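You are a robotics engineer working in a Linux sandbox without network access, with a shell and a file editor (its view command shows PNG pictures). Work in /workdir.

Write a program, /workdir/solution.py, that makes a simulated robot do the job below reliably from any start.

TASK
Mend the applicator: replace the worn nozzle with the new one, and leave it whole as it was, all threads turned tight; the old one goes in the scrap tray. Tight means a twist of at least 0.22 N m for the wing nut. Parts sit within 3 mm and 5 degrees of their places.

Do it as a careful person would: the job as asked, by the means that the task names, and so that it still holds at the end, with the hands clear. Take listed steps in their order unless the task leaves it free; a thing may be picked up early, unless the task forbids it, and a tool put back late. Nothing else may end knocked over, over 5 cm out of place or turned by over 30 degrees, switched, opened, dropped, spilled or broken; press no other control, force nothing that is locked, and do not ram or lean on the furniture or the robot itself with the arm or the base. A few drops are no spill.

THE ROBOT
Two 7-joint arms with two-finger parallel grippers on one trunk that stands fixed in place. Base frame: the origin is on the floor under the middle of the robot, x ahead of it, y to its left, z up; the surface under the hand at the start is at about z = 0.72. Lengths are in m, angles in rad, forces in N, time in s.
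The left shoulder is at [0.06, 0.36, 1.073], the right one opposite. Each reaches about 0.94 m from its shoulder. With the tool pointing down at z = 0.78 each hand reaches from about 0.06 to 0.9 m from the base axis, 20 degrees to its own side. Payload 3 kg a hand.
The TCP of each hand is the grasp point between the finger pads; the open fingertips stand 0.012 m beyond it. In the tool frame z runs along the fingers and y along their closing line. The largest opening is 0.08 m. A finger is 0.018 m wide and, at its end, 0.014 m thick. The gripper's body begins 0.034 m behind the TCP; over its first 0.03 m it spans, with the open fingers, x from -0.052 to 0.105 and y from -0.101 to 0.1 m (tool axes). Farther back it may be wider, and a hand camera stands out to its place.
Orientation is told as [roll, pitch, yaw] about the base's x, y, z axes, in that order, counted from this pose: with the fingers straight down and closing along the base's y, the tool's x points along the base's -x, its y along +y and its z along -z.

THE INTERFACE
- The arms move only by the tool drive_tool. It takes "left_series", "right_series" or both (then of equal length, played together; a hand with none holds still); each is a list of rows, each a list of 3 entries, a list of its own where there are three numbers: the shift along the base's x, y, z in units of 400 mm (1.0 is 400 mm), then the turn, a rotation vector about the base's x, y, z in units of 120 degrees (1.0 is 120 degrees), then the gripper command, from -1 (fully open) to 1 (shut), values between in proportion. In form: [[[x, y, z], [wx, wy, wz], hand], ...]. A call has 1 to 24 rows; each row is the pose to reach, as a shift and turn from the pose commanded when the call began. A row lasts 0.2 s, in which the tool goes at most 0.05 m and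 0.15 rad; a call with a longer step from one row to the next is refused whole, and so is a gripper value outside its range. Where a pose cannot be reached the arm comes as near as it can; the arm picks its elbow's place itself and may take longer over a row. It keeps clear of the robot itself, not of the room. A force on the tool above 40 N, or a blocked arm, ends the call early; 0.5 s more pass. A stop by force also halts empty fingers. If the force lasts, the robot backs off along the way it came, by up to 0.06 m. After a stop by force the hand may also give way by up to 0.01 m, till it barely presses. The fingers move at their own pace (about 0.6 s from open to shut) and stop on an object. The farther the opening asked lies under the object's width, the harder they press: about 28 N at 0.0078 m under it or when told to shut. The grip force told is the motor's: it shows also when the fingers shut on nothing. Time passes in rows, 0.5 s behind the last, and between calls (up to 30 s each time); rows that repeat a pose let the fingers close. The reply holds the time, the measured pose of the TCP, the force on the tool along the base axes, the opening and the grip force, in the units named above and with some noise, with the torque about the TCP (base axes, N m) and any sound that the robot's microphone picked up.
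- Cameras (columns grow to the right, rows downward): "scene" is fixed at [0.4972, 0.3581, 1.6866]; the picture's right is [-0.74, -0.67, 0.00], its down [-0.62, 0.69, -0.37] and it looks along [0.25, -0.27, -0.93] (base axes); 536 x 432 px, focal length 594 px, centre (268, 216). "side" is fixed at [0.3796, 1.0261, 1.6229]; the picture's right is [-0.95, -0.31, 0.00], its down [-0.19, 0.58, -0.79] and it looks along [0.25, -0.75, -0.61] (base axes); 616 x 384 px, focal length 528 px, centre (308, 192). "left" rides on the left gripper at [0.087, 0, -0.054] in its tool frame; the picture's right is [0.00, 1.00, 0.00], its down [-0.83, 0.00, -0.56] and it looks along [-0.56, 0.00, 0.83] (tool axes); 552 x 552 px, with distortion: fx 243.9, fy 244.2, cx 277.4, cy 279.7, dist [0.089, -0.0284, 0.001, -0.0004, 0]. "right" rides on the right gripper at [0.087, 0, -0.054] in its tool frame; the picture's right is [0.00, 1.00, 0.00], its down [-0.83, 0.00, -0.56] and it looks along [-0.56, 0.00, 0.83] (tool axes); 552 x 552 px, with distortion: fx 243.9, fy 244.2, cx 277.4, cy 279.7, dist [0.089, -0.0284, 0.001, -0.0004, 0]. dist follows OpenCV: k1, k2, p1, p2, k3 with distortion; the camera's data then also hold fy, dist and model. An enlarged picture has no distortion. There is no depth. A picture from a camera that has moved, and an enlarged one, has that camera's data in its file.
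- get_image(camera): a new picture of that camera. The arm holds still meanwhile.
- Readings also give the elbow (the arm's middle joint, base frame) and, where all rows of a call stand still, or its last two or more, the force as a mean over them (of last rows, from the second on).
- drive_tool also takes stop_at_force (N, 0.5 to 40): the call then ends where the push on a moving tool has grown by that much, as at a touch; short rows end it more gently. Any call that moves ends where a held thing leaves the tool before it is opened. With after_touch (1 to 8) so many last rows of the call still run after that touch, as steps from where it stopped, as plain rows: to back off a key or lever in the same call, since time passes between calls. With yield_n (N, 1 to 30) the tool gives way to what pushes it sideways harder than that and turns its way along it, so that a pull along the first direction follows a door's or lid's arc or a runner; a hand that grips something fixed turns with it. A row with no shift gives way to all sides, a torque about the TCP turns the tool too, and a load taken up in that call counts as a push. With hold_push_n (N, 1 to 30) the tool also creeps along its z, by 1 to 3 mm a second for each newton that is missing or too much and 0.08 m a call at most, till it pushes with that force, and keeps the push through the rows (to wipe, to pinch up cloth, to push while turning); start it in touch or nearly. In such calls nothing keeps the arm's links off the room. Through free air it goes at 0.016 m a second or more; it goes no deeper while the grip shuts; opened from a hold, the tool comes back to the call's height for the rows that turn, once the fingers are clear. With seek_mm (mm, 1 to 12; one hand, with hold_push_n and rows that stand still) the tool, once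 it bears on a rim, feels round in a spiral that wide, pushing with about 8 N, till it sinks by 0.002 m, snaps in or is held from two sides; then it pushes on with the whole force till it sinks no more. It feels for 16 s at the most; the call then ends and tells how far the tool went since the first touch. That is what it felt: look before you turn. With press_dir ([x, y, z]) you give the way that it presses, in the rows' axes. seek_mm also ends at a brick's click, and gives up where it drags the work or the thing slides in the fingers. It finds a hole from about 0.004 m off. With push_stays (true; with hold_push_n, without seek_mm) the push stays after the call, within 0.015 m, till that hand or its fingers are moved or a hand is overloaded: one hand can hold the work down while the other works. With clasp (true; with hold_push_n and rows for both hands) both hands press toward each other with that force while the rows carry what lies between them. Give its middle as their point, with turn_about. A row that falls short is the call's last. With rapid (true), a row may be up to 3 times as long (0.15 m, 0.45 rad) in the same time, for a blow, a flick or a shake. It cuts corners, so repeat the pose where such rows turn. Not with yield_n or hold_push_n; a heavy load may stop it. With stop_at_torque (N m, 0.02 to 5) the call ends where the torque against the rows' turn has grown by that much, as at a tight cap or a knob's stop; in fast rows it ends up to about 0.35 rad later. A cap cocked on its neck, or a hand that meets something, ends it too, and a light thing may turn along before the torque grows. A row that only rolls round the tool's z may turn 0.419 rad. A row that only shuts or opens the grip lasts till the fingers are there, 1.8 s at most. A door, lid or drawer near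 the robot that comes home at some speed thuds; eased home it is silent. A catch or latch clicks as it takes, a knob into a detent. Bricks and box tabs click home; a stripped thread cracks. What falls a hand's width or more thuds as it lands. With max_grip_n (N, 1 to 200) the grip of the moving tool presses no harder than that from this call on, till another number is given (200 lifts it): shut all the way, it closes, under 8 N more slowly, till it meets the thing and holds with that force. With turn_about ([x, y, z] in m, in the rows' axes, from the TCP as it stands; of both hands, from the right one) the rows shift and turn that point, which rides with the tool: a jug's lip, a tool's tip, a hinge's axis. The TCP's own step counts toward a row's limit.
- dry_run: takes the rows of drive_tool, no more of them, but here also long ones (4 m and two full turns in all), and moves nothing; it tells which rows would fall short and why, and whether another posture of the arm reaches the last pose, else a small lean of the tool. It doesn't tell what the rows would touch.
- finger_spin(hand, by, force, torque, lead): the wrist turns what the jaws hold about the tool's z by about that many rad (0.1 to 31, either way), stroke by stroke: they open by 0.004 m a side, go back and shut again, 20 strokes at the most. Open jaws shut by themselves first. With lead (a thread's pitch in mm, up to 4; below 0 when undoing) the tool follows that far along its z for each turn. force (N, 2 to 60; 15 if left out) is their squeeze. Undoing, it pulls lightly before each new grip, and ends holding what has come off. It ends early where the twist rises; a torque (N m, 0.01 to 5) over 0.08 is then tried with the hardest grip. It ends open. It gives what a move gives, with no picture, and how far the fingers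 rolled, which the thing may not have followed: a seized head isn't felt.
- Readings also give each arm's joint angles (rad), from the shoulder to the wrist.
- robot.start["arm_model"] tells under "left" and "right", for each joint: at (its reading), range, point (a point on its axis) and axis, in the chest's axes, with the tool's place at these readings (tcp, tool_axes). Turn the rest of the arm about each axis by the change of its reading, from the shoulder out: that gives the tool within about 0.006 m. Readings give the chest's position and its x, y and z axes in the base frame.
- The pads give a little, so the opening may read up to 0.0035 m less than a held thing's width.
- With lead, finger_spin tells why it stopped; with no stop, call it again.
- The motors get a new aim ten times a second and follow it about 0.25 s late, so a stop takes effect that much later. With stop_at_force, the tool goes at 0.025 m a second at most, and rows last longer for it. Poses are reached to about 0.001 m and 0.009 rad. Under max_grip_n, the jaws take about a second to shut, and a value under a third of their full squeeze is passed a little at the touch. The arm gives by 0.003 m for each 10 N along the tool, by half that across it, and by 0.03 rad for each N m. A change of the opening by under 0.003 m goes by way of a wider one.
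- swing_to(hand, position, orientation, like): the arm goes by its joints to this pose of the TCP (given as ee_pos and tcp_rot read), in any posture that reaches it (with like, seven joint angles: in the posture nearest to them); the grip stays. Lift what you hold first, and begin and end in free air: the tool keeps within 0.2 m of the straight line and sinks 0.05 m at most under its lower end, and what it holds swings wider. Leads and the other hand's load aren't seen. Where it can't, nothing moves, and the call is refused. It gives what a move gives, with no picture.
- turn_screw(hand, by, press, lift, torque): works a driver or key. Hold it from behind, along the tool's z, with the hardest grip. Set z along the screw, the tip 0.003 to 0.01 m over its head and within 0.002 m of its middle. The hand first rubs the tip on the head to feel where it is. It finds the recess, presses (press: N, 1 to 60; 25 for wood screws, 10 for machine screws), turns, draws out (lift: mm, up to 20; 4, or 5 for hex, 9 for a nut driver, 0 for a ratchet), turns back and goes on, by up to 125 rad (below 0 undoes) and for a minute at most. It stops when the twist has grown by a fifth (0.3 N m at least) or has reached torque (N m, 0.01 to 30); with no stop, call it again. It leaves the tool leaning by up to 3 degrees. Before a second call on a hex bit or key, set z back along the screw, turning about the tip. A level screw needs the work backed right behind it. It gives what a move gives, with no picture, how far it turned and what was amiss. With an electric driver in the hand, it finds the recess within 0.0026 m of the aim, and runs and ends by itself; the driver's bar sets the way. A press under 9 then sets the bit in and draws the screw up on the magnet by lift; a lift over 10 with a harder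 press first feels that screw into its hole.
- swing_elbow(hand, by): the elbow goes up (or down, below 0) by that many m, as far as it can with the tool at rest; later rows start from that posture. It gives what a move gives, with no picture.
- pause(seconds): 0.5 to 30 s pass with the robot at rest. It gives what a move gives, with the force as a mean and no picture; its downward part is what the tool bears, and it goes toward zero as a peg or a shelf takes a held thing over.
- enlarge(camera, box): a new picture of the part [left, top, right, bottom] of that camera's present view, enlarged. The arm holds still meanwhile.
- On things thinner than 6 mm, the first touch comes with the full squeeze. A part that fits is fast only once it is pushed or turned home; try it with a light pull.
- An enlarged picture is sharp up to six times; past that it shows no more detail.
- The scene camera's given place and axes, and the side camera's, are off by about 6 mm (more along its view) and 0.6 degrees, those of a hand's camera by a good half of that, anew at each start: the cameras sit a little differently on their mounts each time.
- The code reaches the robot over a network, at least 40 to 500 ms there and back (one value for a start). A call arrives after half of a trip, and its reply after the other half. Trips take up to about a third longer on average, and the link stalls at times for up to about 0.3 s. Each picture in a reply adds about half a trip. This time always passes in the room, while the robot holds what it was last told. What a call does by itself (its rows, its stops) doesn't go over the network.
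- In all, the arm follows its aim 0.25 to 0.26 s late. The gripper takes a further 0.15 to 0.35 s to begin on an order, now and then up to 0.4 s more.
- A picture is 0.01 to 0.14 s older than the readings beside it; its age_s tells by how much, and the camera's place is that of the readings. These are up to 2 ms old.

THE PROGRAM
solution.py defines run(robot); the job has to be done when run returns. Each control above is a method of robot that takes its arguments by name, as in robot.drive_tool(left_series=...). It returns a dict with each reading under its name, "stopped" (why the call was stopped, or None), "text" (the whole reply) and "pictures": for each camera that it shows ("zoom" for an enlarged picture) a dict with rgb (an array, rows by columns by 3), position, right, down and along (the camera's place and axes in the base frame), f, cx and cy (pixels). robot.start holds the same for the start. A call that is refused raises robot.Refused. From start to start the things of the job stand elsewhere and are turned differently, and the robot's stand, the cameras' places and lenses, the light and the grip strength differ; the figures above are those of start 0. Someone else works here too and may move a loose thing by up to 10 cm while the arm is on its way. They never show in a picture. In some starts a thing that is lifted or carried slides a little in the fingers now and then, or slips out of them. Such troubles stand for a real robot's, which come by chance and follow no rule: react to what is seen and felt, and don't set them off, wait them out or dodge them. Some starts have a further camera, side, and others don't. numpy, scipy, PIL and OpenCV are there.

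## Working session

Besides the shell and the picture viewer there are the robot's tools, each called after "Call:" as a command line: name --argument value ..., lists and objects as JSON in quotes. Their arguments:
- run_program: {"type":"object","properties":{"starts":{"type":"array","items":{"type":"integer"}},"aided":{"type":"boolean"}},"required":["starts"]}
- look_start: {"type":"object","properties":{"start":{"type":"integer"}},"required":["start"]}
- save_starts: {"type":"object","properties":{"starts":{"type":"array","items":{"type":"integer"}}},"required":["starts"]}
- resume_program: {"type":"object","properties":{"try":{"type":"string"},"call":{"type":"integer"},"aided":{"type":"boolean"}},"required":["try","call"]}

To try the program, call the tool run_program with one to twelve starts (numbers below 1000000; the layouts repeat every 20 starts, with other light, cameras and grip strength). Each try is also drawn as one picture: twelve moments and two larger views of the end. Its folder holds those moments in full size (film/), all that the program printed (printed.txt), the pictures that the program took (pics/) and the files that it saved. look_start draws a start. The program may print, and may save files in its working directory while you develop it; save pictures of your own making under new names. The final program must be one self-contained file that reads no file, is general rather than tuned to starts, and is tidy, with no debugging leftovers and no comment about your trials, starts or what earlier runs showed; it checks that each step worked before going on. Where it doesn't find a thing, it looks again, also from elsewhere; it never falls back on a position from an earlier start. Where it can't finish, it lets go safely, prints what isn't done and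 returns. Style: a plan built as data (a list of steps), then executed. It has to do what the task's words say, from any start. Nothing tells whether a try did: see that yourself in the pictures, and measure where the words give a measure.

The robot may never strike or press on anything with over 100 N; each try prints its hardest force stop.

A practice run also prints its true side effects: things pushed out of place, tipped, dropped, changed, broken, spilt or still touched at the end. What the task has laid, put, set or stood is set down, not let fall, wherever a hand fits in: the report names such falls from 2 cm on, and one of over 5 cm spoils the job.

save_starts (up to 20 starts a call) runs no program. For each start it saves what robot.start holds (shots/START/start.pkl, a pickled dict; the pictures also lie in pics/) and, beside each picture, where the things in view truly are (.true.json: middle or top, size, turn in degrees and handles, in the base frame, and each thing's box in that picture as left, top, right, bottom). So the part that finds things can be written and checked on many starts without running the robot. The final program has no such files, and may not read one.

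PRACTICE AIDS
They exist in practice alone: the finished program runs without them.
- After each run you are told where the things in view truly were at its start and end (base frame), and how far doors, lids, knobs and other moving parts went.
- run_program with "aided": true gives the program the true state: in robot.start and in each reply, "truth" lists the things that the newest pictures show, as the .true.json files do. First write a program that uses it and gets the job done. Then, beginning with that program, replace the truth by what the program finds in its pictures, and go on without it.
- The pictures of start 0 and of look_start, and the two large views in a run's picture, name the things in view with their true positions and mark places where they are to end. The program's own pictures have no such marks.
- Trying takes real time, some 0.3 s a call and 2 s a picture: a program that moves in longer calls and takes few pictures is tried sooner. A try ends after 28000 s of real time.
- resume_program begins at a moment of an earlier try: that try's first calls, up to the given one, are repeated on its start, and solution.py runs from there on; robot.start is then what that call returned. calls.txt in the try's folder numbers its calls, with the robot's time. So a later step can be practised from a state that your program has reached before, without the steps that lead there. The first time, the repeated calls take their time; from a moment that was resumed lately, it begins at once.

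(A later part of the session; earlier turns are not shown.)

```bash
cd /workdir && cat src/e_job.py
```

```text
# ---------------------------------------------------------------- looking and handling

HOVER = 0.055       # the hand looks at a part from this far above its grip
SURE = 0.72         # least agreement of outline and colour for a part to count as seen


class Worker:
    """What the left hand knows of the bench, and how it fetches and puts things."""

    def __init__(self, robot):
        self.robot = robot
        self.arm = Arm(robot, 'left')
        self.mount = inv(self.arm.at.frame) @ camera_frame(robot.start['pictures']['left'])
        self.correction = np.eye(4)
        self.applicator = self.bench = None
        self.parts = {}
        self.held = self.grip = None    # the part in the hand, and the hand's pose in its frame
        self.reserved = []              # (shape, frame) pairs: room that is kept free for the plate
        self.bumps = []                 # hand poses that met something unforeseen

    # What is where.

    def solids(self, without=None):
        """The applicator and the parts that lie about, as (shape, frame) pairs."""
        return [(BODY + STUDS, self.applicator)] + [
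            (part.kind.shape, part.frame) for part in self.parts.values()
            if part.frame is not None and part is not without and part is not self.held]

    def obstacles(self, without=None):
        """The solids, with the tray open at the top."""
        return [(TRAY_WALLS if shape is TRAY else shape, frame) for shape, frame in self.solids(without)]

    def look(self):
        return View(self.robot.get_image(camera='left')['pictures']['left'], self.mount, self.correction,
                    self.arm.at.opening)

    def hidden(self, part, views):
        """In each view, the pixels where other things may hide this part."""
        solids = [(shape, frame) for shape, frame in self.obstacles(without=part)]
        if self.held not in (None, part):
            solids.append((self.held.kind.shape, self.arm.at.frame @ inv(self.grip)))
        return [np.any([view.draw(shape, frame, grow=1) for shape, frame in solids], axis=0) for view in views]

    def confirm(self, part, views, axes=LEVEL):
        """Whether the part shows about where it is thought to be; if so, its pose is renewed."""
        frame = fit(part.kind, part.frame, views, axes)
        seen = agreement(part.kind, frame, views, self.hidden(part, views)) > SURE
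        if seen:
            part.frame = frame
        return seen

    def spot(self, part, views):
        """Whether the part shows anywhere in these views; if so, its pose is renewed."""
        level = self.applicator[2, 3] - PLATE_SEAT
        twins = [other.frame for other in self.parts.values() if other.kind is part.kind and other is not part]
        frame, score = locate(part.kind, views, self.hidden(part, views), [level], twins)
        if score > SURE:
            part.frame = frame
        return score > SURE

    def view_of(self, xy, yaw, height):
        """A picture of a place from this height above the bench, the camera being turned by yaw."""
        at = np.append(np.asarray(xy) - 0.04 * np.array([np.cos(yaw), np.sin(yaw)]), self.bench.level + height)
        self.travel(self.arm.within_reach(Aim(*at, yaw, opening=0.0 if self.held else 0.08)))
        return self.look()

    def search(self, part):
        """Find a part: first round the place where it was, then all over the bench."""
        x, y = self.applicator[:2, 3]
        places = [(x - 0.08, y - 0.15), (x - 0.08, y + 0.10), (x + 0.05, y - 0.25), (x + 0.05, y)]
        if part.frame is not None:
            places.insert(0, part.frame[:2, 3])
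        for place in places:
            yaws = sorted((-1.3, 0.0, 1.0), key=lambda yaw: abs(yaw - self.arm.aim.yaw))
            if self.spot(part, [self.view_of(place, yaw, 0.19) for yaw in yaws]):
                return
        raise Trouble(f'the {part.name} is nowhere to be seen')

    # Choosing poses and ways.

    def cost_function(self, part):
        """A function that tells how bad hand poses at a part are, for lack of room or of reach."""
        obstacles, points = self.obstacles(without=part), hand_points(part.kind.opening)
        maps = [(self.bench.padded(obstacles, pad), weight) for pad, weight in ((0.0, 8), (0.005, 2), (0.015, 0.8))]

        def cost(frames):
            frames = np.array(frames)
            total = self.arm.strain(frames)
            for heights, weight in maps:
                total += weight * np.interp(self.bench.room(heights, frames, points), [-0.05, -0.004, 0.002], [2, 1, 0])
            for bump in self.bumps:
                total += 5 * (np.abs(frames - bump)[:, :3] * [1, 1, 1, 25] < 0.35).all((1, 2))
            return total
        return cost

    def choose_grip(self, part, places):
        """The hand's pose in the part's frame that serves best both here and at one of the places."""
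        kind = part.kind
        cost = self.cost_function(part)
        frames, extra = np.array([frame for frame, _ in places]), np.array([extra for _, extra in places])
        choices = []
        for pitch in kind.grip_pitches:
            grips = np.array([pose(UP * kind.grip_height, spin, pitch) for spin in kind.spins])
            here = cost(part.frame @ grips)
            choices += [(here[i] + (cost(frames @ grips[i]) + extra).min(), grips[i]) for i in np.argsort(here)[:2]]
        return min(choices, key=lambda choice: choice[0])[1]

    def best_place(self, part, grip, places):
        """Of these (pose, extra cost) pairs, the best pose for a part held in this way."""
        costs = self.cost_function(part)([frame @ grip for frame, _ in places]) + [extra for _, extra in places]
        return places[int(np.argmin(costs))][0]

    def choose_place(self, places):
        return self.best_place(self.held, self.grip, places)

    def room_under(self, aims, pad):
        """For each aim, how far the hand and its load could sink before they meet something."""
        points = hand_points(self.arm.at.opening if self.held else max(aim.opening for aim in aims))
        if self.held:
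            points = np.vstack([points, carry(inv(self.grip), shape_points(self.held.kind.shape))])
        return self.bench.room(self.bench.padded(self.obstacles(), pad), np.array([aim.frame for aim in aims]), points)

    def travel(self, goal):
        """Go to an aim, just high enough to clear everything; where the map shows no room, by feel."""
        start = self.arm.aim
        change = np.subtract(goal, start)
        count = int(max(np.linalg.norm(change[:2]) / 0.035, np.abs(change[3:6]).sum() / 0.13)) + 1
        line = [self.arm.within_reach(Aim(*(start + change * share))) for share in np.arange(1, count) / count]
        line = [start, *line, goal]
        if np.linalg.norm(change[:2]) > 0.006 or np.abs(change[3:6]).sum() > 0.1:
            margin = 0.018 if self.held else 0.012
            need = np.array([aim.z for aim in line]) + np.maximum(margin - self.room_under(line, 0.02), 0)
            need = ndimage.maximum_filter1d(need, 3)
            need = np.minimum(np.maximum.accumulate(need), np.maximum.accumulate(need[::-1])[::-1])
            line = [aim.but(z=z) for aim, z in zip(line, need)]
            line.insert(1, line[0])
        lack = max(0.002 - self.room_under([goal], 0.005)[0], 0)
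        self.arm.move(*line[:-1], line[-1].but(z=max(line[-1].z, goal.z + lack)), goal.raised(lack),
                      step=0.018 if self.held else 0.045, hold=1)
        if lack:
            self.descend(goal)
        self.check_hold()

    def free_places(self, part):
        """Bare spots where a part can stand out of the way, as (pose, extra cost) pairs."""
        bench = self.bench
        solids = self.solids(without=part) + ([] if part.kind is CLAMP_PLATE else self.reserved)
        taken = bench.painted(bench.ground, solids) > bench.level + 0.005
        room = bench.CELL * ndimage.distance_transform_edt(~taken)
        to_edge = bench.CELL * ndimage.distance_transform_edt(~bench.off)
        spots = bench.spots[::2, ::2].reshape(-1, 2)
        frames = np.array([shifted(np.eye(4), (*xy, bench.level)) for xy in spots[bench.lookup(room, spots) > 0.03]])
        frames = frames[self.arm.spare_reach(frames) > 0.012]
        frames = np.concatenate([frames @ pose(yaw=yaw) for yaw in np.arange(-PI, PI, PI / 4)])
        corners = np.vstack(part.kind.shape)
        outline = surface_points(*zip(corners.min(0)[:2], corners.max(0)[:2]), 0, 0.02)
        placed = outline @ frames[:, :3, :3].transpose(0, 2, 1) + frames[:, None, :3, 3]
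        extra = (np.interp(bench.lookup(room, placed).min(1), [0.005, 0.02, 0.045], [20, 2, 0])
                 + np.interp(bench.lookup(to_edge, placed).min(1), [0.015, 0.035, 0.07], [20, 2, 0])
                 + 5 * np.linalg.norm(frames[:, :2, 3] - part.frame[:2, 3], axis=1))
        for other in self.parts.values():
            if other is not part and other.kind in (SCRAP_TRAY, NEW_NOZZLE):
                extra += np.interp(np.linalg.norm(frames[:, :2, 3] - other.frame[:2, 3], axis=1), [0.06, 0.13], [2, 0])
        return [(frames[i], extra[i]) for i in np.argsort(extra)[:1500]]

    # Fetching and putting.

    def check_hold(self):
        """Keep the held part's pose up to date, and notice if it is gone."""
        part = self.held
        if part:
            part.frame = self.arm.at.frame @ inv(self.grip)
            if self.arm.at.opening < 0.5 * part.kind.width:
                self.held = None
                raise Trouble(f'the {part.name} slipped out of the fingers')

    def shut_on(self, part):
        self.arm.set_opening(0.0)
        if abs(self.arm.at.opening - part.kind.width) > 0.004:
            raise Trouble(f'the fingers did not close on the {part.name} as they should')

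    def descend(self, goal):
        """Lower the hand to an aim, feeling for anything in its way."""
        if self.arm.move(goal, step=0.005, stop_at_force=5) and self.arm.at.z > goal.z + 0.003:
            self.bumps.append(goal.frame)
            raise Trouble('the hand met something on its way down')

    def take(self, part, places, unseen=False):
        """Look for a part, grip it so that it can go to one of the places, and lift it."""
        if self.held is part:
            return
        for _ in range(4):
            planned = part.frame
            grip = self.choose_grip(part, places)
            self.travel(self.arm.aim_for(planned @ grip, part.kind.opening).raised(HOVER))
            if unseen:
                break
            view = self.look()
            if not self.confirm(part, [view]) and not self.spot(part, [view]):
                self.search(part)
            elif apart(planned, part.frame) < 0.006 and abs(lean(planned) - lean(part.frame)) < 0.2:
                break
        else:
            raise Trouble(f'the {part.name} does not stay where it was seen')
        if part.kind.period < PI:
            grip = inv(part.frame) @ shifted(planned @ grip, part.frame[:3, 3] - planned[:3, 3])
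        goal = self.arm.aim_for(part.frame @ grip, self.arm.aim.opening)
        self.arm.move(goal.raised(HOVER))
        self.descend(goal)
        self.shut_on(part)
        part.frame = shifted(self.arm.at.frame @ inv(grip), UP * (goal.z - self.arm.at.z))
        if not unseen:
            part.frame = seen_in_hand(part.kind, part.frame, self.look(), ALONG_PADS)
        self.held, self.grip = part, inv(part.frame) @ self.arm.at.frame
        self.lift(0.03)

    def lift(self, height):
        """Draw the held part straight up."""
        caught = self.arm.move(self.arm.aim.raised(height), step=0.005, stop_at_force=12)
        self.check_hold()
        if caught:
            raise Trouble(f'the {self.held.name} does not come up')

    def check_grip(self):
        """See whether the held part has slid between the pads, and to where."""
        part = self.held
        if not part.kind.slips:
            return
        view = self.look()
        part.frame = seen_in_hand(part.kind, view.hand @ inv(self.grip), view, part.kind.slips)
        self.grip = inv(part.frame) @ view.hand

    def aim_to_put(self, frame):
        return self.arm.aim_for(frame @ self.grip, 0.0)

    def release(self):
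        self.held = None
        self.arm.set_opening(min(self.arm.at.opening + 0.017, 0.08))

    def back_off(self):
        self.arm.move(self.arm.aim.raised(HOVER), step=0.02, hold=1)

    def set_down(self, place):
        """Stand the held part at this pose, let go and look at it."""
        part = self.held
        self.travel(self.aim_to_put(place).raised(0.025))
        self.check_grip()
        goal = self.aim_to_put(place)
        self.arm.move(goal.raised(0.016))
        touched = self.arm.lower(goal.z - 0.012)
        self.check_hold()
        if not touched or part.frame[2, 3] > place[2, 3] + 0.013:
            self.bumps.append(goal.frame)
            raise Trouble(f'the {part.name} found no footing where it was to stand')
        self.release()
        part.frame = pose((*part.frame[:2, 3], place[2, 3]), heading(part.frame))
        self.back_off()
        if not self.confirm(part, [self.look()]):
            self.search(part)

    def push_home(self, seat, entry, slack):
        """Lower the held part on to its seat, which it enters this much higher, and let go."""
        part = self.held
        for _ in range(3):
            self.travel(self.aim_to_put(seat).raised(entry + 0.008))
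            self.check_grip()
            goal = self.aim_to_put(seat)
            self.arm.move(goal.raised(entry + 0.005), hold=1)
            self.arm.lower(goal.z - 0.004)
            self.check_hold()
            if part.frame[2, 3] > seat[2, 3] + slack:
                self.arm.move(self.arm.aim, hold=2, hold_push_n=6, seek_mm=5)
                self.check_hold()
            if abs(part.frame[2, 3] - seat[2, 3]) < slack and apart(part.frame, seat) < 0.006:
                self.release()
                return
            self.lift(goal.z + entry + 0.008 - self.arm.aim.z)
        self.set_down(self.choose_place(self.free_places(part)))
        raise Trouble(f'the {part.name} does not go into its place')
```

```bash
cd /workdir && cat src/f_steps.py src/z_dev.py build.sh ed.py
```

```text
# ---------------------------------------------------------------- the job

STUD_SIDE = {'left nut': -1, 'right nut': 1}
NUT_OPENING = 0.034
TIGHT = 0.22            # N m, as the task asks
TIGHTEN_TO = 0.65


class Job(Worker):
    """The steps of the plan. Each can be called again after a Trouble."""

    def __init__(self, robot):
        super().__init__(robot)
        self.parts = {name: Part(name, kind) for name, kind in [
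            ('clamp plate', CLAMP_PLATE), ('worn nozzle', WORN_NOZZLE), ('new nozzle', NEW_NOZZLE),
            ('left nut', WING_NUT), ('right nut', WING_NUT), ('scrap tray', SCRAP_TRAY)]}
        self.seats = {}                             # where the applicator's parts belong
        self.undone = dict.fromkeys(STUD_SIDE, 0.0)  # radians by which each nut stands above its seat
        self.thread = {}                            # radians from each nut's seat to its thread's end
        self.on_stud = set(STUD_SIDE)

    # Getting ready.

    def clear_right_arm(self):
        arm = Arm(self.robot, 'right')
        arm.move(Aim(*(arm.shoulder + (0.29, -0.14, -0.02))))

    def picture_from(self, *aims):
        self.arm.move(*aims, hold=2)
        return self.look()

    def find_plate(self):
        """Pictures from high above the bench, and the clamp plate's pose in them."""
        views = []
        for x in (0.58, 0.68, 0.48):
            views += [self.picture_from(Aim(x, y, BENCH_ABOUT + 0.29)) for y in (0.32, 0.12, -0.08)]
            nothing = [np.zeros(view.size, bool) for view in views]
            plate, score = locate(CLAMP_PLATE, views, nothing, [BENCH_ABOUT + PLATE_SEAT])
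            if score > 0.42:
                return views, pose(plate[:3, 3], wrap(heading(plate) + PI / 2, PI) - PI / 2)
        raise Trouble('the applicator is nowhere to be seen')

    def survey(self):
        """Calibrate the camera on the applicator, feel its height, find the parts and map the bench."""
        views, plate = self.find_plate()
        x, y, z = plate[:3, 3]
        high, near = Aim(x, y, z + 0.20), Aim(x, y, z + 0.095)
        views += [self.picture_from(high.but(x=x - 0.04, y=y - 0.2, yaw=-PI / 2)),
                  self.picture_from(high.but(y=y + 0.05, yaw=-PI / 2))]
        close = [self.picture_from(near.but(yaw=yaw)) for yaw in (-PI / 2, -0.5, 0.5, 1.4)]
        x, y = calibrate(views + close, plate)[0][:2, 3]
        tip = z + NOZZLE_SEAT + 0.061 + 0.012
        self.arm.move(Aim(x, y, tip + 0.025, 1.4), Aim(x, y, tip + 0.025, 1.4, opening=0.0))
        if not self.arm.lower(tip - 0.03):
            raise Trouble('the hand did not feel the nozzle where it was seen')
        plate[2, 3] += self.arm.at.z - tip
        self.arm.move(near.but(yaw=1.4, opening=0.0))
        views += close + [self.picture_from(high.but(yaw=1.4)),
                          self.picture_from(high.but(x=x - 0.04, y=y - 0.2, yaw=1.2))]
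        for _ in range(2):
            self.applicator, self.correction = calibrate(views, plate)
            plate = self.applicator
            for view in views:
                view.correct(self.correction)
        self.note_seats()
        self.parts['clamp plate'].frame = plate
        self.parts['worn nozzle'].frame = self.seats['nozzle']
        for name in STUD_SIDE:
            self.parts[name].frame = self.seats[name]
            self.see_wings(self.parts[name], close)
        if not self.confirm(self.parts['clamp plate'], close):
            raise Trouble('what was taken for the applicator does not look like it')
        for name in ('new nozzle', 'scrap tray'):
            self.spot(self.parts[name], views)
        self.bench = Bench(views, plate[2, 3] - PLATE_SEAT, self.solids())
        for name in ('new nozzle', 'scrap tray'):
            if self.parts[name].frame is None:
                self.search(self.parts[name])
                self.bench = Bench(views, self.bench.level, self.solids())

    def note_seats(self):
        self.seats = {'clamp plate': self.applicator, 'nozzle': shifted(self.applicator, UP * NOZZLE_SEAT)}
        for name, side in STUD_SIDE.items():
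            self.seats[name] = self.applicator @ pose((side * STUD_SPAN, 0, NUT_SEAT))

    def see_wings(self, nut, views):
        """Find which way the wings of a nut on its stud point."""
        nothing = [np.zeros(view.size, bool) for view in views]
        frames = [pose(nut.frame[:3, 3], yaw) for yaw in np.arange(0, PI, PI / 24)]
        nut.frame = max(frames, key=lambda frame: agreement(WING_NUT, frame, views, nothing))

    # The nuts.

    def stroke_ends(self, nut):
        """The hand's yaws between which it turns a nut."""
        high = self.arm.bearing(nut.frame[:3, 3]) + 1.7
        return high - PI, high

    def nut_aim(self, nut, yaw):
        x, y, z = self.seats[nut.name][:3, 3]
        return Aim(x, y, z + self.undone[nut.name] * THREAD_LEAD + WING_NUT.grip_height, yaw, opening=NUT_OPENING)

    def grip_nut(self, nut, yaw):
        """Take the fingers over the wings to this yaw, and shut them on the hub."""
        arm, goal = self.arm, self.nut_aim(nut, yaw)
        above = goal.raised(0.026)
        if np.linalg.norm(np.subtract(arm.aim[:3], goal[:3])) < 0.008:
            arm.move(arm.aim.but(opening=NUT_OPENING), above.but(yaw=arm.aim.yaw), above, goal.raised(0.012), goal,
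                     goal.but(opening=0.0), turn=0.4)
        else:
            self.travel(above)
            self.see_wings(nut, [self.look()])
            goal = goal.but(yaw=yaw + wrap(heading(nut.frame) - yaw, PI))
            arm.move(goal.raised(0.026))
            self.descend(goal)
            arm.set_opening(0.0)
        if abs(arm.at.opening - WING_NUT.width) > 0.004:
            raise Trouble(f'the fingers did not close on the hub of the {nut.name}')

    def turn_nut(self, nut, yaw, **how):
        """Turn the gripped nut until the hand has this yaw, following the thread."""
        arm, start = self.arm, self.arm.aim
        stopped = arm.move(start.but(yaw=yaw).raised((yaw - start.yaw) * THREAD_LEAD), **how)
        self.undone[nut.name] += arm.aim.yaw - start.yaw
        nut.frame = pose(self.seats[nut.name][:3, 3] + UP * self.undone[nut.name] * THREAD_LEAD, arm.aim.yaw)
        return stopped

    def feel_stud(self, name):
        """Correct a stud's place by the side force on the hand that grips its nut."""
        self.seats[name][:2, 3] += np.clip(0.4 * (self.arm.GIVE * self.arm.force)[:2], -0.0004, 0.0004)

    def thread_holds(self):
        """Pull lightly on the gripped nut."""
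        before = self.arm.at.z
        self.arm.move(self.arm.aim.raised(0.0035), hold=2)
        return self.arm.at.z - before < 0.0014

    def unscrew(self, name):
        nut = self.parts[name]
        low, high = self.stroke_ends(nut)
        while name in self.on_stud:
            if self.undone[name] > 24 * PI:
                raise Trouble(f'the {name} does not come off')
            self.grip_nut(nut, low - 0.4 + (heading(nut.frame) - low + 0.4) % PI)
            self.turn_nut(nut, high, turn=0.4)
            self.feel_stud(name)
            if self.thread_holds():
                continue
            caught = self.arm.move(self.arm.aim.raised(0.014), step=0.003, stop_at_force=7)
            if caught and self.arm.force[2] < -2:
                self.arm.move(self.nut_aim(nut, high).but(opening=0.0))
                continue
            self.on_stud.remove(name)
            self.thread[name] = self.undone[name]
            self.held, self.grip = nut, pose(UP * WING_NUT.grip_height)
            self.check_hold()

    def put_on_stud(self, name):
        """Stand a nut on its stud and turn it until a pull shows that the thread has caught."""
        nut = self.parts[name]
        low, high = self.stroke_ends(self.parts[name])
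        if name not in self.on_stud:
            start = self.seats[name][:3, 3] + UP * self.thread[name] * THREAD_LEAD
            places = [(pose(start, high + spin), 0.0) for spin in WING_NUT.spins]
            self.take(nut, places)
            seat = min(places, key=lambda place: abs(self.aim_to_put(place[0]).yaw - high))[0]
            self.push_home(seat, self.applicator[2, 3] + STUD_TOP - start[2], 0.0035)
            self.on_stud.add(name)
        for _ in range(3):
            self.undone[name] = self.thread[name]
            for _ in range(2):
                self.grip_nut(nut, high + 0.4 - (high + 0.4 - heading(nut.frame)) % PI)
                self.arm.move(self.arm.aim.raised(-0.001))
                self.turn_nut(nut, low, turn=0.3)
            self.arm.move(self.arm.aim.raised(0.001))
            if self.thread_holds():
                return
            self.arm.lower(self.arm.aim.z - 0.006)
        raise Trouble(f'the thread of the {name} does not catch')

    def leave_nut(self):
        self.arm.set_opening(NUT_OPENING)
        self.back_off()

    def run_down(self, name):
        """Turn a nut nearly down to where it sat, so that the plate stays level."""
        nut = self.parts[name]
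        low, high = self.stroke_ends(nut)
        while self.undone[name] > PI + 0.3:
            self.grip_nut(nut, high + 0.4 - (high + 0.4 - heading(nut.frame)) % PI)
            if self.turn_nut(nut, max(low, self.arm.aim.yaw - self.undone[name] + PI), turn=0.4, stop_at_torque=0.3):
                break
        self.leave_nut()

    def tighten(self, name):
        """Turn a nut till it resists, then in small steps till it bears a steady twist well above tight."""
        arm, nut = self.arm, self.parts[name]
        low, high = self.stroke_ends(nut)
        while self.undone[name] > -6 * PI:
            self.grip_nut(nut, high + 0.8 - (high + 0.8 - heading(nut.frame)) % PI)
            resists = self.turn_nut(nut, low, turn=0.07, stop_at_torque=0.4)
            while resists and arm.aim.yaw > low - 0.5:
                self.turn_nut(nut, arm.aim.yaw - 0.07, hold=3)
                if arm.twist > TIGHTEN_TO:
                    print(f'the {name} is tight: it bore {arm.twist:.2f} N m ({TIGHT} asked)')
                    arm.move(arm.aim.but(yaw=arm.aim.yaw + 0.12))
                    self.leave_nut()
                    return
        raise Trouble(f'the {name} does not get tight')

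    # The other parts.

    def reserve_room(self):
        """Keep the best bare spot for the plate, with room for the fingers beside it."""
        plate = self.parts['clamp plate']
        place = self.best_place(plate, pose(UP * CLAMP_PLATE.grip_height), self.free_places(plate))
        self.reserved = [(PLATE + [box((-0.01, 0.01), (-0.05, 0.05), (0, 0.012))], place)]

    def put_aside(self, name):
        part = self.parts[name]
        self.take(part, self.free_places(part))
        self.set_down(self.choose_place(self.free_places(part)))

    def tray_places(self):
        """Poses for a nozzle in the tray, from its middle toward the arm."""
        at = self.parts['scrap tray'].frame[:3, 3] + UP * TRAY_FLOOR
        bearing = self.arm.bearing(at)
        return [(pose(at - off * np.array([np.cos(bearing), np.sin(bearing), 0]), spin), 12 * off)
                for off in (0.0, 0.012, 0.024) for spin in WORN_NOZZLE.spins]

    def scrap_worn_nozzle(self):
        worn, tray = self.parts['worn nozzle'], self.parts['scrap tray']
        self.take(worn, self.tray_places(), unseen=apart(worn.frame, self.applicator) < 0.01)
        for _ in range(3):
            planned = tray.frame
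            self.travel(self.aim_to_put(self.choose_place(self.tray_places())).raised(0.045))
            if not self.confirm(tray, [self.look()]):
                self.search(tray)
            elif apart(planned, tray.frame) < 0.01:
                break
        else:
            raise Trouble('the scrap tray does not stay where it was seen')
        self.set_down(self.choose_place(self.tray_places()))
        if not self.in_tray(worn):
            raise Trouble('the worn nozzle is not in the tray')

    def in_tray(self, part):
        x, y, _ = carry(inv(self.parts['scrap tray'].frame) @ part.frame, part.kind.middle)
        return max(abs(x), abs(y)) < 0.052

    def fit_part(self, name, seat, spins, entry):
        """Fetch a part, push it home and see that it sits there."""
        part, seat = self.parts[name], self.seats[seat]
        places = [(seat @ pose(yaw=spin), 0.0) for spin in spins]
        self.take(part, places)
        self.push_home(self.choose_place(places), entry, 0.004)
        part.frame = pose(seat[:3, 3], heading(part.frame))
        self.back_off()
        if not self.confirm(part, [self.look()]) or apart(part.frame, seat) > 0.003:
            raise Trouble(f'the {name} does not sit in its place')

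    def fit_new_nozzle(self):
        self.fit_part('new nozzle', 'nozzle', NEW_NOZZLE.spins, BODY_TOP - NOZZLE_SEAT)

    def fit_plate(self):
        self.fit_part('clamp plate', 'clamp plate', CLAMP_PLATE.spins, NOZZLE_SEAT + 0.061)

    def inspect(self):
        """Measure from three sides how the parts sit, and look into the tray."""
        x, y, z = self.applicator[:3, 3]
        views = []
        for yaw in (1.2, 0.0, -1.4):
            self.travel(Aim(x, y, z + 0.10, yaw))
            views.append(self.look())
        for name, seat in [('clamp plate', 'clamp plate'), ('new nozzle', 'nozzle')] + [(n, n) for n in STUD_SIDE]:
            part = self.parts[name]
            if part.kind is WING_NUT:
                self.see_wings(part, views)
            seen = self.confirm(part, views, FREE if part.kind is CLAMP_PLATE else SHIFTS)
            off = np.linalg.norm(part.frame[:3, 3] - self.seats[seat][:3, 3])
            if not seen or off > 0.003 or lean(part.frame) > np.radians(5):
                raise Trouble(f'the {name} is not seen in its place')
            print(f'the {name} sits {off * 1000:.1f} mm from its place and leans {np.degrees(lean(part.frame)):.1f} deg')

    # Coming away.

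    def recover(self):
        """After a Trouble: get the hand into free air, with whatever it still holds."""
        arm = self.arm
        if self.held and arm.at.opening < 0.5 * self.held.kind.width:
            self.held = None
        if not self.held:
            arm.set_opening(float(np.clip(arm.at.opening + 0.017, NUT_OPENING, 0.08)))
        arm.move(arm.aim.raised(0.04), step=0.005, stop_at_force=15)

    def let_go(self):
        """Put down whatever is held."""
        if self.held:
            try:
                self.set_down(self.choose_place(self.free_places(self.held)))
            except Trouble:
                if self.held:
                    self.arm.lower(self.bench.level, step=0.004)
                    self.release()

    def withdraw(self):
        x, y, z = self.arm.shoulder + (0.45, -0.05, -0.05)
        self.arm.move(self.arm.aim.but(z=max(self.arm.aim.z, z - 0.05)), Aim(x, y, z))


class Step(NamedTuple):
    words: str
    action: callable
    args: tuple = ()


PLAN = [
    Step('move the right arm out of the way', Job.clear_right_arm),
    Step('survey the bench', Job.survey),
    Step('find room for the clamp plate', Job.reserve_room),
    Step('unscrew the left nut', Job.unscrew, ('left nut',)),
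    Step('put the left nut aside', Job.put_aside, ('left nut',)),
    Step('unscrew the right nut', Job.unscrew, ('right nut',)),
    Step('put the right nut aside', Job.put_aside, ('right nut',)),
    Step('put the clamp plate aside', Job.put_aside, ('clamp plate',)),
    Step('put the worn nozzle in the scrap tray', Job.scrap_worn_nozzle),
    Step('fit the new nozzle', Job.fit_new_nozzle),
    Step('fit the clamp plate', Job.fit_plate),
    Step('start the left nut on its stud', Job.put_on_stud, ('left nut',)),
    Step('run the left nut down', Job.run_down, ('left nut',)),
    Step('start the right nut on its stud', Job.put_on_stud, ('right nut',)),
    Step('run the right nut down', Job.run_down, ('right nut',)),
    Step('tighten the right nut', Job.tighten, ('right nut',)),
    Step('tighten the left nut', Job.tighten, ('left nut',)),
    Step('try the right nut again', Job.tighten, ('right nut',)),
    Step('inspect the work', Job.inspect),
]
ATTEMPTS = 4


def carry_out(job, step):
    """Whether the step could be done within a few attempts."""
    for attempt in range(ATTEMPTS):
        try:
            if attempt:
                job.recover()
            step.action(job, *step.args)
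            return True
        except Trouble as trouble:
            print(f'{step.words}: {trouble}')
    return False


def run(robot):
    job = Job(robot)
    left = list(PLAN)
    while left and carry_out(job, left[0]):
        print(f'done: {left.pop(0).words}')
    if left:
        carry_out(job, Step('let go', Job.recover))
        carry_out(job, Step('put down what is held', Job.let_go))
        print('NOT DONE: ' + '; '.join(step.words for step in left))
    carry_out(job, Step('withdraw the hand', Job.withdraw))


# ======== development logging ========
import pickle as _pk, time as _time
_plain_run = run
NAMES={'left nut':'wing nut','right nut':'wing nut'}
SKIP=()
RESUME=None
EXPERIMENT=None
class Spy:
    def __init__(s, r):
        s.r=r; s.start=r.start; s.Refused=r.Refused; s.n=0; s.truth=r.start.get('truth'); s.t=0; s.log=open('log.txt','w'); s.np=0; s.last={}
    def say(s,*a): print(f'[{s.n} {s.t:.0f}s]',*a,file=s.log,flush=True)
    def get_image(s,**k):
        s.n+=1; r=s.r.get_image(**k); s.truth=r.get('truth',s.truth); s.np+=1
        p=dict(r['pictures'][k['camera']]); 
        cv2.imwrite(f'v{s.n:03d}.jpg',p['rgb'][:,:,::-1],[1,93]); del p['rgb']
        j=s.job
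        _pk.dump(dict(pic=p,truth=s.truth,mount=j.mount,corr=j.correction,opening=j.arm.at.opening,app=j.applicator,parts={n:q.frame for n,q in j.parts.items()},held=j.held and j.held.name,grip=j.grip),open(f'v{s.n:03d}.pkl','wb'))
        s.say('picture'); return r
    def drive_tool(s,**k):
        s.n+=1; r=s.r.drive_tool(**k); s.truth=r.get('truth',s.truth); s.t=r['time_s']
        s.watch()
        extra=[x[:150] for x in r['text'].split('\n') if not x.startswith(('left','right','chest','time_s','stops so'))]
        s.say('  drive',len(k.get('left_series',[])),{a:b for a,b in k.items() if 'series' not in a} or '',r['left_ee_pos'],r['left_tcp_rot'],'F',r['left_wrist_force'],'T',r['left_wrist_torque'][2],'w',r['left_grip_width'],extra or '')
        return r
    def watch(s):
        j=s.job; held=j.held and NAMES.get(j.held.name,j.held.name)
        for t in s.truth or []:
            n=t['name']; c=np.array(t.get('centre',t.get('top')))
            if n=='wing nut': continue
            if n in s.last and n!=held and np.linalg.norm(c-s.last[n])>0.004: s.say('MOVED',n,s.last[n],'->',c,t.get('yaw'),t.get('tilt'))
            s.last[n]=c
    def err(s,part):
        if part is None or part.frame is None: return ''
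        c=carry(part.frame,part.kind.middle); out=f'{part.name} at {np.round(c,4)} yaw {np.degrees(heading(part.frame)):.1f} lean {np.degrees(lean(part.frame)):.1f}'
        T=[t for t in s.truth or [] if t['name']==NAMES.get(part.name,part.name)]
        if T:
            t=min(T,key=lambda t:np.linalg.norm(t['centre']-c))
            out+=f" | err {np.round((c-t['centre'])*1000,1)} true yaw {t['yaw']} tilt {t['tilt']}"
        return out
def _wrap(cls,name,spy):
    f=getattr(cls,name)
    def g(self,*a,**k):
        part=next((x for x in a if isinstance(x,Part)),None) or self.held
        try: r=f(self,*a,**k)
        except Trouble as t: spy.say(name,'TROUBLE',t); raise
        spy.say(name,r if isinstance(r,(bool,np.bool_)) else '',spy.err(part),f'agree {spy.ag:.2f}' if name in('confirm',) else f'score {spy.sc:.2f}' if name=='spot' else '', 'inhand '+str(np.round(inv(self.grip)[:3,3]*1000,1)) if name in('check_grip','take') and self.held else '', np.round(self.seats[part.name][:2,3],4) if name=='turn_nut' else '')
        return r
    setattr(cls,name,g)
def run(robot):
    global agreement, locate
    spy=Spy(robot); spy.ag=spy.sc=0; globals()['SPY']=spy
    if RESUME:
        import re as _re
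        base=_pk.load(open('/workdir/shots/%d/start.pkl'%(int(_re.search(r'start(\d+)',RESUME).group(1))%20),'rb'))
        spy.start={**base,**robot.start,'pictures':base['pictures']}
        spy.n=int(_re.search(r'state(\d+)',RESUME).group(1))
    for n in ('confirm','spot','take','check_grip','release','see_wings','turn_nut','check_hold'): _wrap(Job,n,spy)
    ag=agreement; lo=locate
    def agreement(*a): spy.ag=ag(*a); return spy.ag
    def locate(*a):
        r=lo(*a); spy.sc=r[1]; return r
    init=Job.__init__
    def init2(self,r):
        init(self,r); spy.job=self
        if RESUME:
            words,st,parts,bench,held,aim=_pk.load(open('/workdir/runs/'+RESUME+'.pkl','rb'))
            src=st.pop('src',RESUME.split('/')[0]); spy.src=src
            self.__dict__.update(st)
            for n,fr in parts.items(): self.parts[n].frame=fr
            self.bench=Bench.__new__(Bench); self.bench.__dict__.update(bench); self.held=held and self.parts[held]; self.arm.aim=Aim(*aim)
            self.arm.read(r.start)
            self.first_views=[]
            import glob
            for f in sorted(glob.glob(f'/workdir/runs/{src}/v*.pkl')):
                d=_pk.load(open(f,'rb'))
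                if d['app'] is not None: break
                p=dict(d['pic']); p['rgb']=cv2.imread(f[:-3]+'jpg')[:,:,::-1].copy()
                self.first_views.append(View(p,d['mount'],self.correction,d['opening']))
            ws=[s.words for s in PLAN]
            if EXPERIMENT is None and words in ws: del PLAN[:ws.index(words)+1]
    Job.__init__=init2
    global carry_out
    co=carry_out
    def carry_out(job,step):
        spy.say('=====',step.words); r=co(job,step)
        st={k:v for k,v in job.__dict__.items() if k in('correction','applicator','seats','undone','thread','on_stud','mount','grip','bumps','reserved')}
        if RESUME: st['src']=spy.src
        _pk.dump((step.words,st,{n:p.frame for n,p in job.parts.items()},job.bench and job.bench.__dict__,job.held and job.held.name,tuple(job.arm.aim)),open(f'state{spy.n:03d}.pkl','wb'))
        return r
    import builtins
    globals()['print']=lambda *a,**k: None if str(a[0]).startswith('done:') else builtins.print(*a,**k)
    if EXPERIMENT:
        job=Job(spy); EXPERIMENT(job); return
    for i,s in enumerate(PLAN):
        if SKIP and s.words.startswith(SKIP): PLAN[i]=Step(s.words,(lambda job,*a: job.leave_nut()) if s.words.startswith('run the') else (lambda job,*a: None))
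    _plain_run(spy)
#!/bin/bash
cd /workdir
if [ "$1" = dev ]; then cat src/[a-z]_*.py $2 > solution.py; else cat src/[a-y]_*.py > solution.py; fi
python -c "import ast;ast.parse(open('solution.py').read())" && wc -l solution.py
A,B,C,D,E_,F,Z=['src/'+x for x in ('a_head.py','b_vision.py','c_bench.py','d_arm.py','e_job.py','f_steps.py','z_dev.py')]
def sub(f,a,b):
    s=open(f).read(); assert s.count(a)==1,(f,s.count(a),a); open(f,'w').write(s.replace(a,b))
def span(f,a,z,b):
    s=open(f).read(); assert s.count(a)==1,(f,s.count(a),a); i=s.index(a); j=s.index(z,i+len(a)); open(f,'w').write(s[:i]+b+s[j:])
```

```bash
cd /workdir && cat tv.py t4.py lg.sh brief.sh; ls; ls runs | tail -40; nproc; free -g
```

```text
import pickle,glob,sys,time,re
exec(''.join(open(f).read() for f in sorted(glob.glob('src/[a-y]_*.py'))))
def told_mount(s):
    d=pickle.load(open(f'shots/{s}/start.pkl','rb')); r=d['left_tcp_rot']
    return inv(pose(d['left_ee_pos'],r[2],r[1],r[0]))@camera_frame(d['pictures']['left'])
def load(f,corr=np.eye(4)):
    p,l,t=pickle.load(open(f,'rb')); s=int(re.search(r'start(\d+)',f).group(1))
    return View(p,told_mount(s),corr,l['left_grip_width']),t
def overlay(v,cols=('blue','orange','red','black','grey')):
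    im=np.clip(v.sharp*[1.25,1.05,0.8],0,255)*0.55
    C={'blue':(0,120,255),'orange':(255,255,0),'red':(255,0,255),'black':(0,255,0),'grey':(0,255,255)}
    for c in cols: m=v.mask(c); im[m]=im[m]*0.6+0.6*np.array(C[c])
    im[v.blind]=im[v.blind]*1.2+[40,0,0]
    return np.clip(im,0,255).astype(np.uint8)[:,:,::-1]
def mosaic(ims,cols,out):
    ims=list(ims)
    while len(ims)%cols: ims.append(np.zeros_like(ims[0]))
    cv2.imwrite(out,np.vstack([np.hstack(ims[i:i+cols]) for i in range(0,len(ims),cols)]))
def mapim(h,level=0.72,k=2):
    g=np.clip((h-level)/0.15,0,1); im=cv2.applyColorMap((g*255).astype(np.uint8),cv2.COLORMAP_TURBO); im[g==0]=(90,120,150)
    return cv2.resize(im,None,fx=k,fy=k,interpolation=cv2.INTER_NEAREST)
def vload(f):
    d=pickle.load(open(f+'.pkl','rb')); p=dict(d['pic']); p['rgb']=cv2.imread(f+'.jpg')[:,:,::-1].copy()
    v=View(p,d['mount'],d['corr'],d['opening'],wood_of(f.rsplit('/',1)[0]))
    if d['app'] is not None: set_steel(v,d['app'],d['parts']['clamp plate'])
    return v,d
_W={}
def wood_of(run):
    if run not in _W:
        src=run
        if not glob.glob(run+'/v003.jpg'): src='runs/'+pickle.load(open(sorted(glob.glob(run+'/state*.pkl'))[0],'rb'))[1]['src']
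        _W[run]=bench_colour({'rgb':cv2.imread(src+'/v003.jpg')[:,:,::-1]})
    return _W[run]
def set_steel(v,app,plate):
    v.steel=v.draw(BODY+STUDS,app,grow=2)&~(v.draw(PLATE,plate)&(plate[2,3]>app[2,3]-0.01))
def rawim(f): return cv2.imread(f+'.jpg')
def outline(v,im,shape,frame,col):
    cv2.drawContours(im,borders(v.draw(shape,frame)),-1,col,1); return im
def crop(im,box_,k=3):
    l,t,r,b=box_; return cv2.resize(np.ascontiguousarray(im[t:b,l:r]),None,fx=k,fy=k,interpolation=cv2.INTER_NEAREST)
class FakeRobot:
    Refused=Exception
    def __init__(s,start): s.start=pickle.load(open(f'shots/{start%20}/start.pkl','rb'))
def jload(f):
    words,st,parts,bench,held,aim=pickle.load(open(f,'rb'))
    j=Job(FakeRobot(int(re.search(r'start(\d+)',f).group(1)))); j.__dict__.update(st)
    for n,fr in parts.items(): j.parts[n].frame=fr
    j.bench=Bench.__new__(Bench); j.bench.__dict__.update(bench); j.held=held and j.parts[held]; j.arm.aim=j.arm.at=Aim(*aim)
    return j
exec(open('tv.py').read())
K={'clamp plate':CLAMP_PLATE,'new nozzle':NEW_NOZZLE,'worn nozzle':WORN_NOZZLE,'left nut':WING_NUT,'right nut':WING_NUT,'scrap tray':SCRAP_TRAY}
def show(items,out='m.png',cols=6,half=70,k=2):
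    ims=[]
    for f,n,*at in items:
        v,d=vload('runs/'+f); kd=K[n]; fr=d['parts'][n] if not at else at[0]
        c=v.project(carry(fr,[kd.middle]))[0]; c=np.clip(c,half,552-half).astype(int)
        a=rawim('runs/'+f)
        b=np.ascontiguousarray(overlay(v,(kd.colour,))); outline(v,b,kd.shape,fr,(255,255,255))
        bx=(c[0]-half,c[1]-half,c[0]+half,c[1]+half)
        a=crop(a,bx,k); cv2.putText(a,f[4:],(2,14),0,0.5,(0,255,255),1)
        ims+=[a,crop(b,bx,k)]
    mosaic(ims,cols,out)
#!/bin/bash
# lg.sh run pattern-start nlines
cut -c1-${W:-175} runs/$1/log.txt | grep -v "check_hold\|picture$" | awk -v p="$2" 'f||$0~p{f=1;print}' | head -${3:-40}
#!/bin/bash
# brief.sh run : troubles, moves, slides, seeks
for r in "$@"; do echo "## $r $(tail -1 runs/$r/log.txt | cut -c1-14)"; grep "TROUBLE\|MOVED\|passed its limit\|seek_mm\|False.*agree\|spot\|left the\|thud\|crack\|sound\|heard" runs/$r/log.txt | cut -c1-${W:-210}
grep "check_hold\|check_grip" runs/$r/log.txt | python3 -c "
import sys,re
for l in sys.stdin:
    m=re.search(r'lean ([\d.]+) \| err \[([^]]*)\] true yaw \S+ tilt (\d+)',l)
    if m and (max(abs(float(x)) for x in m.group(2).split())>2.5 or abs(float(m.group(1))-int(m.group(3)))>3): print('SLID?',l[:170].rstrip())
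"; done
brief.sh
build.sh
e1.py
ed.py
exp
exp1.py
exp2.py
exp3.py
exp4.py
exp5.py
exp6.py
exp7.py
exp8.py
lg.sh
lib_dev.py
m.png
mos.py
pics
pix.pkl
pixn.pkl
runs
shots
solution.py
src
src_v1
start0
t1.py
t2.py
t3.py
t4.py
t5.py
t6.py
tcal.py
tdim.py
tmap.py
tv.py
view
002_start0
003_start0
004_start0
005_start0
006_start0
007_start0
008_start1
008_start10
008_start13
008_start15
008_start16
008_start8
009_start0
010_start0
011_start0
012_start0
012_start13
013_start0
013_start13
014_start13
014_start8
015_start1
015_start10
015_start11
015_start15
015_start16
015_start8
016_start8
017_start12
017_start14
017_start17
017_start18
017_start19
017_start2
017_start3
017_start4
017_start5
017_start6
017_start7
017_start9
2
               total        used        free      shared  buff/cache   available
Mem:               3           0           3           0           0           3
Swap:              0           0           0
```

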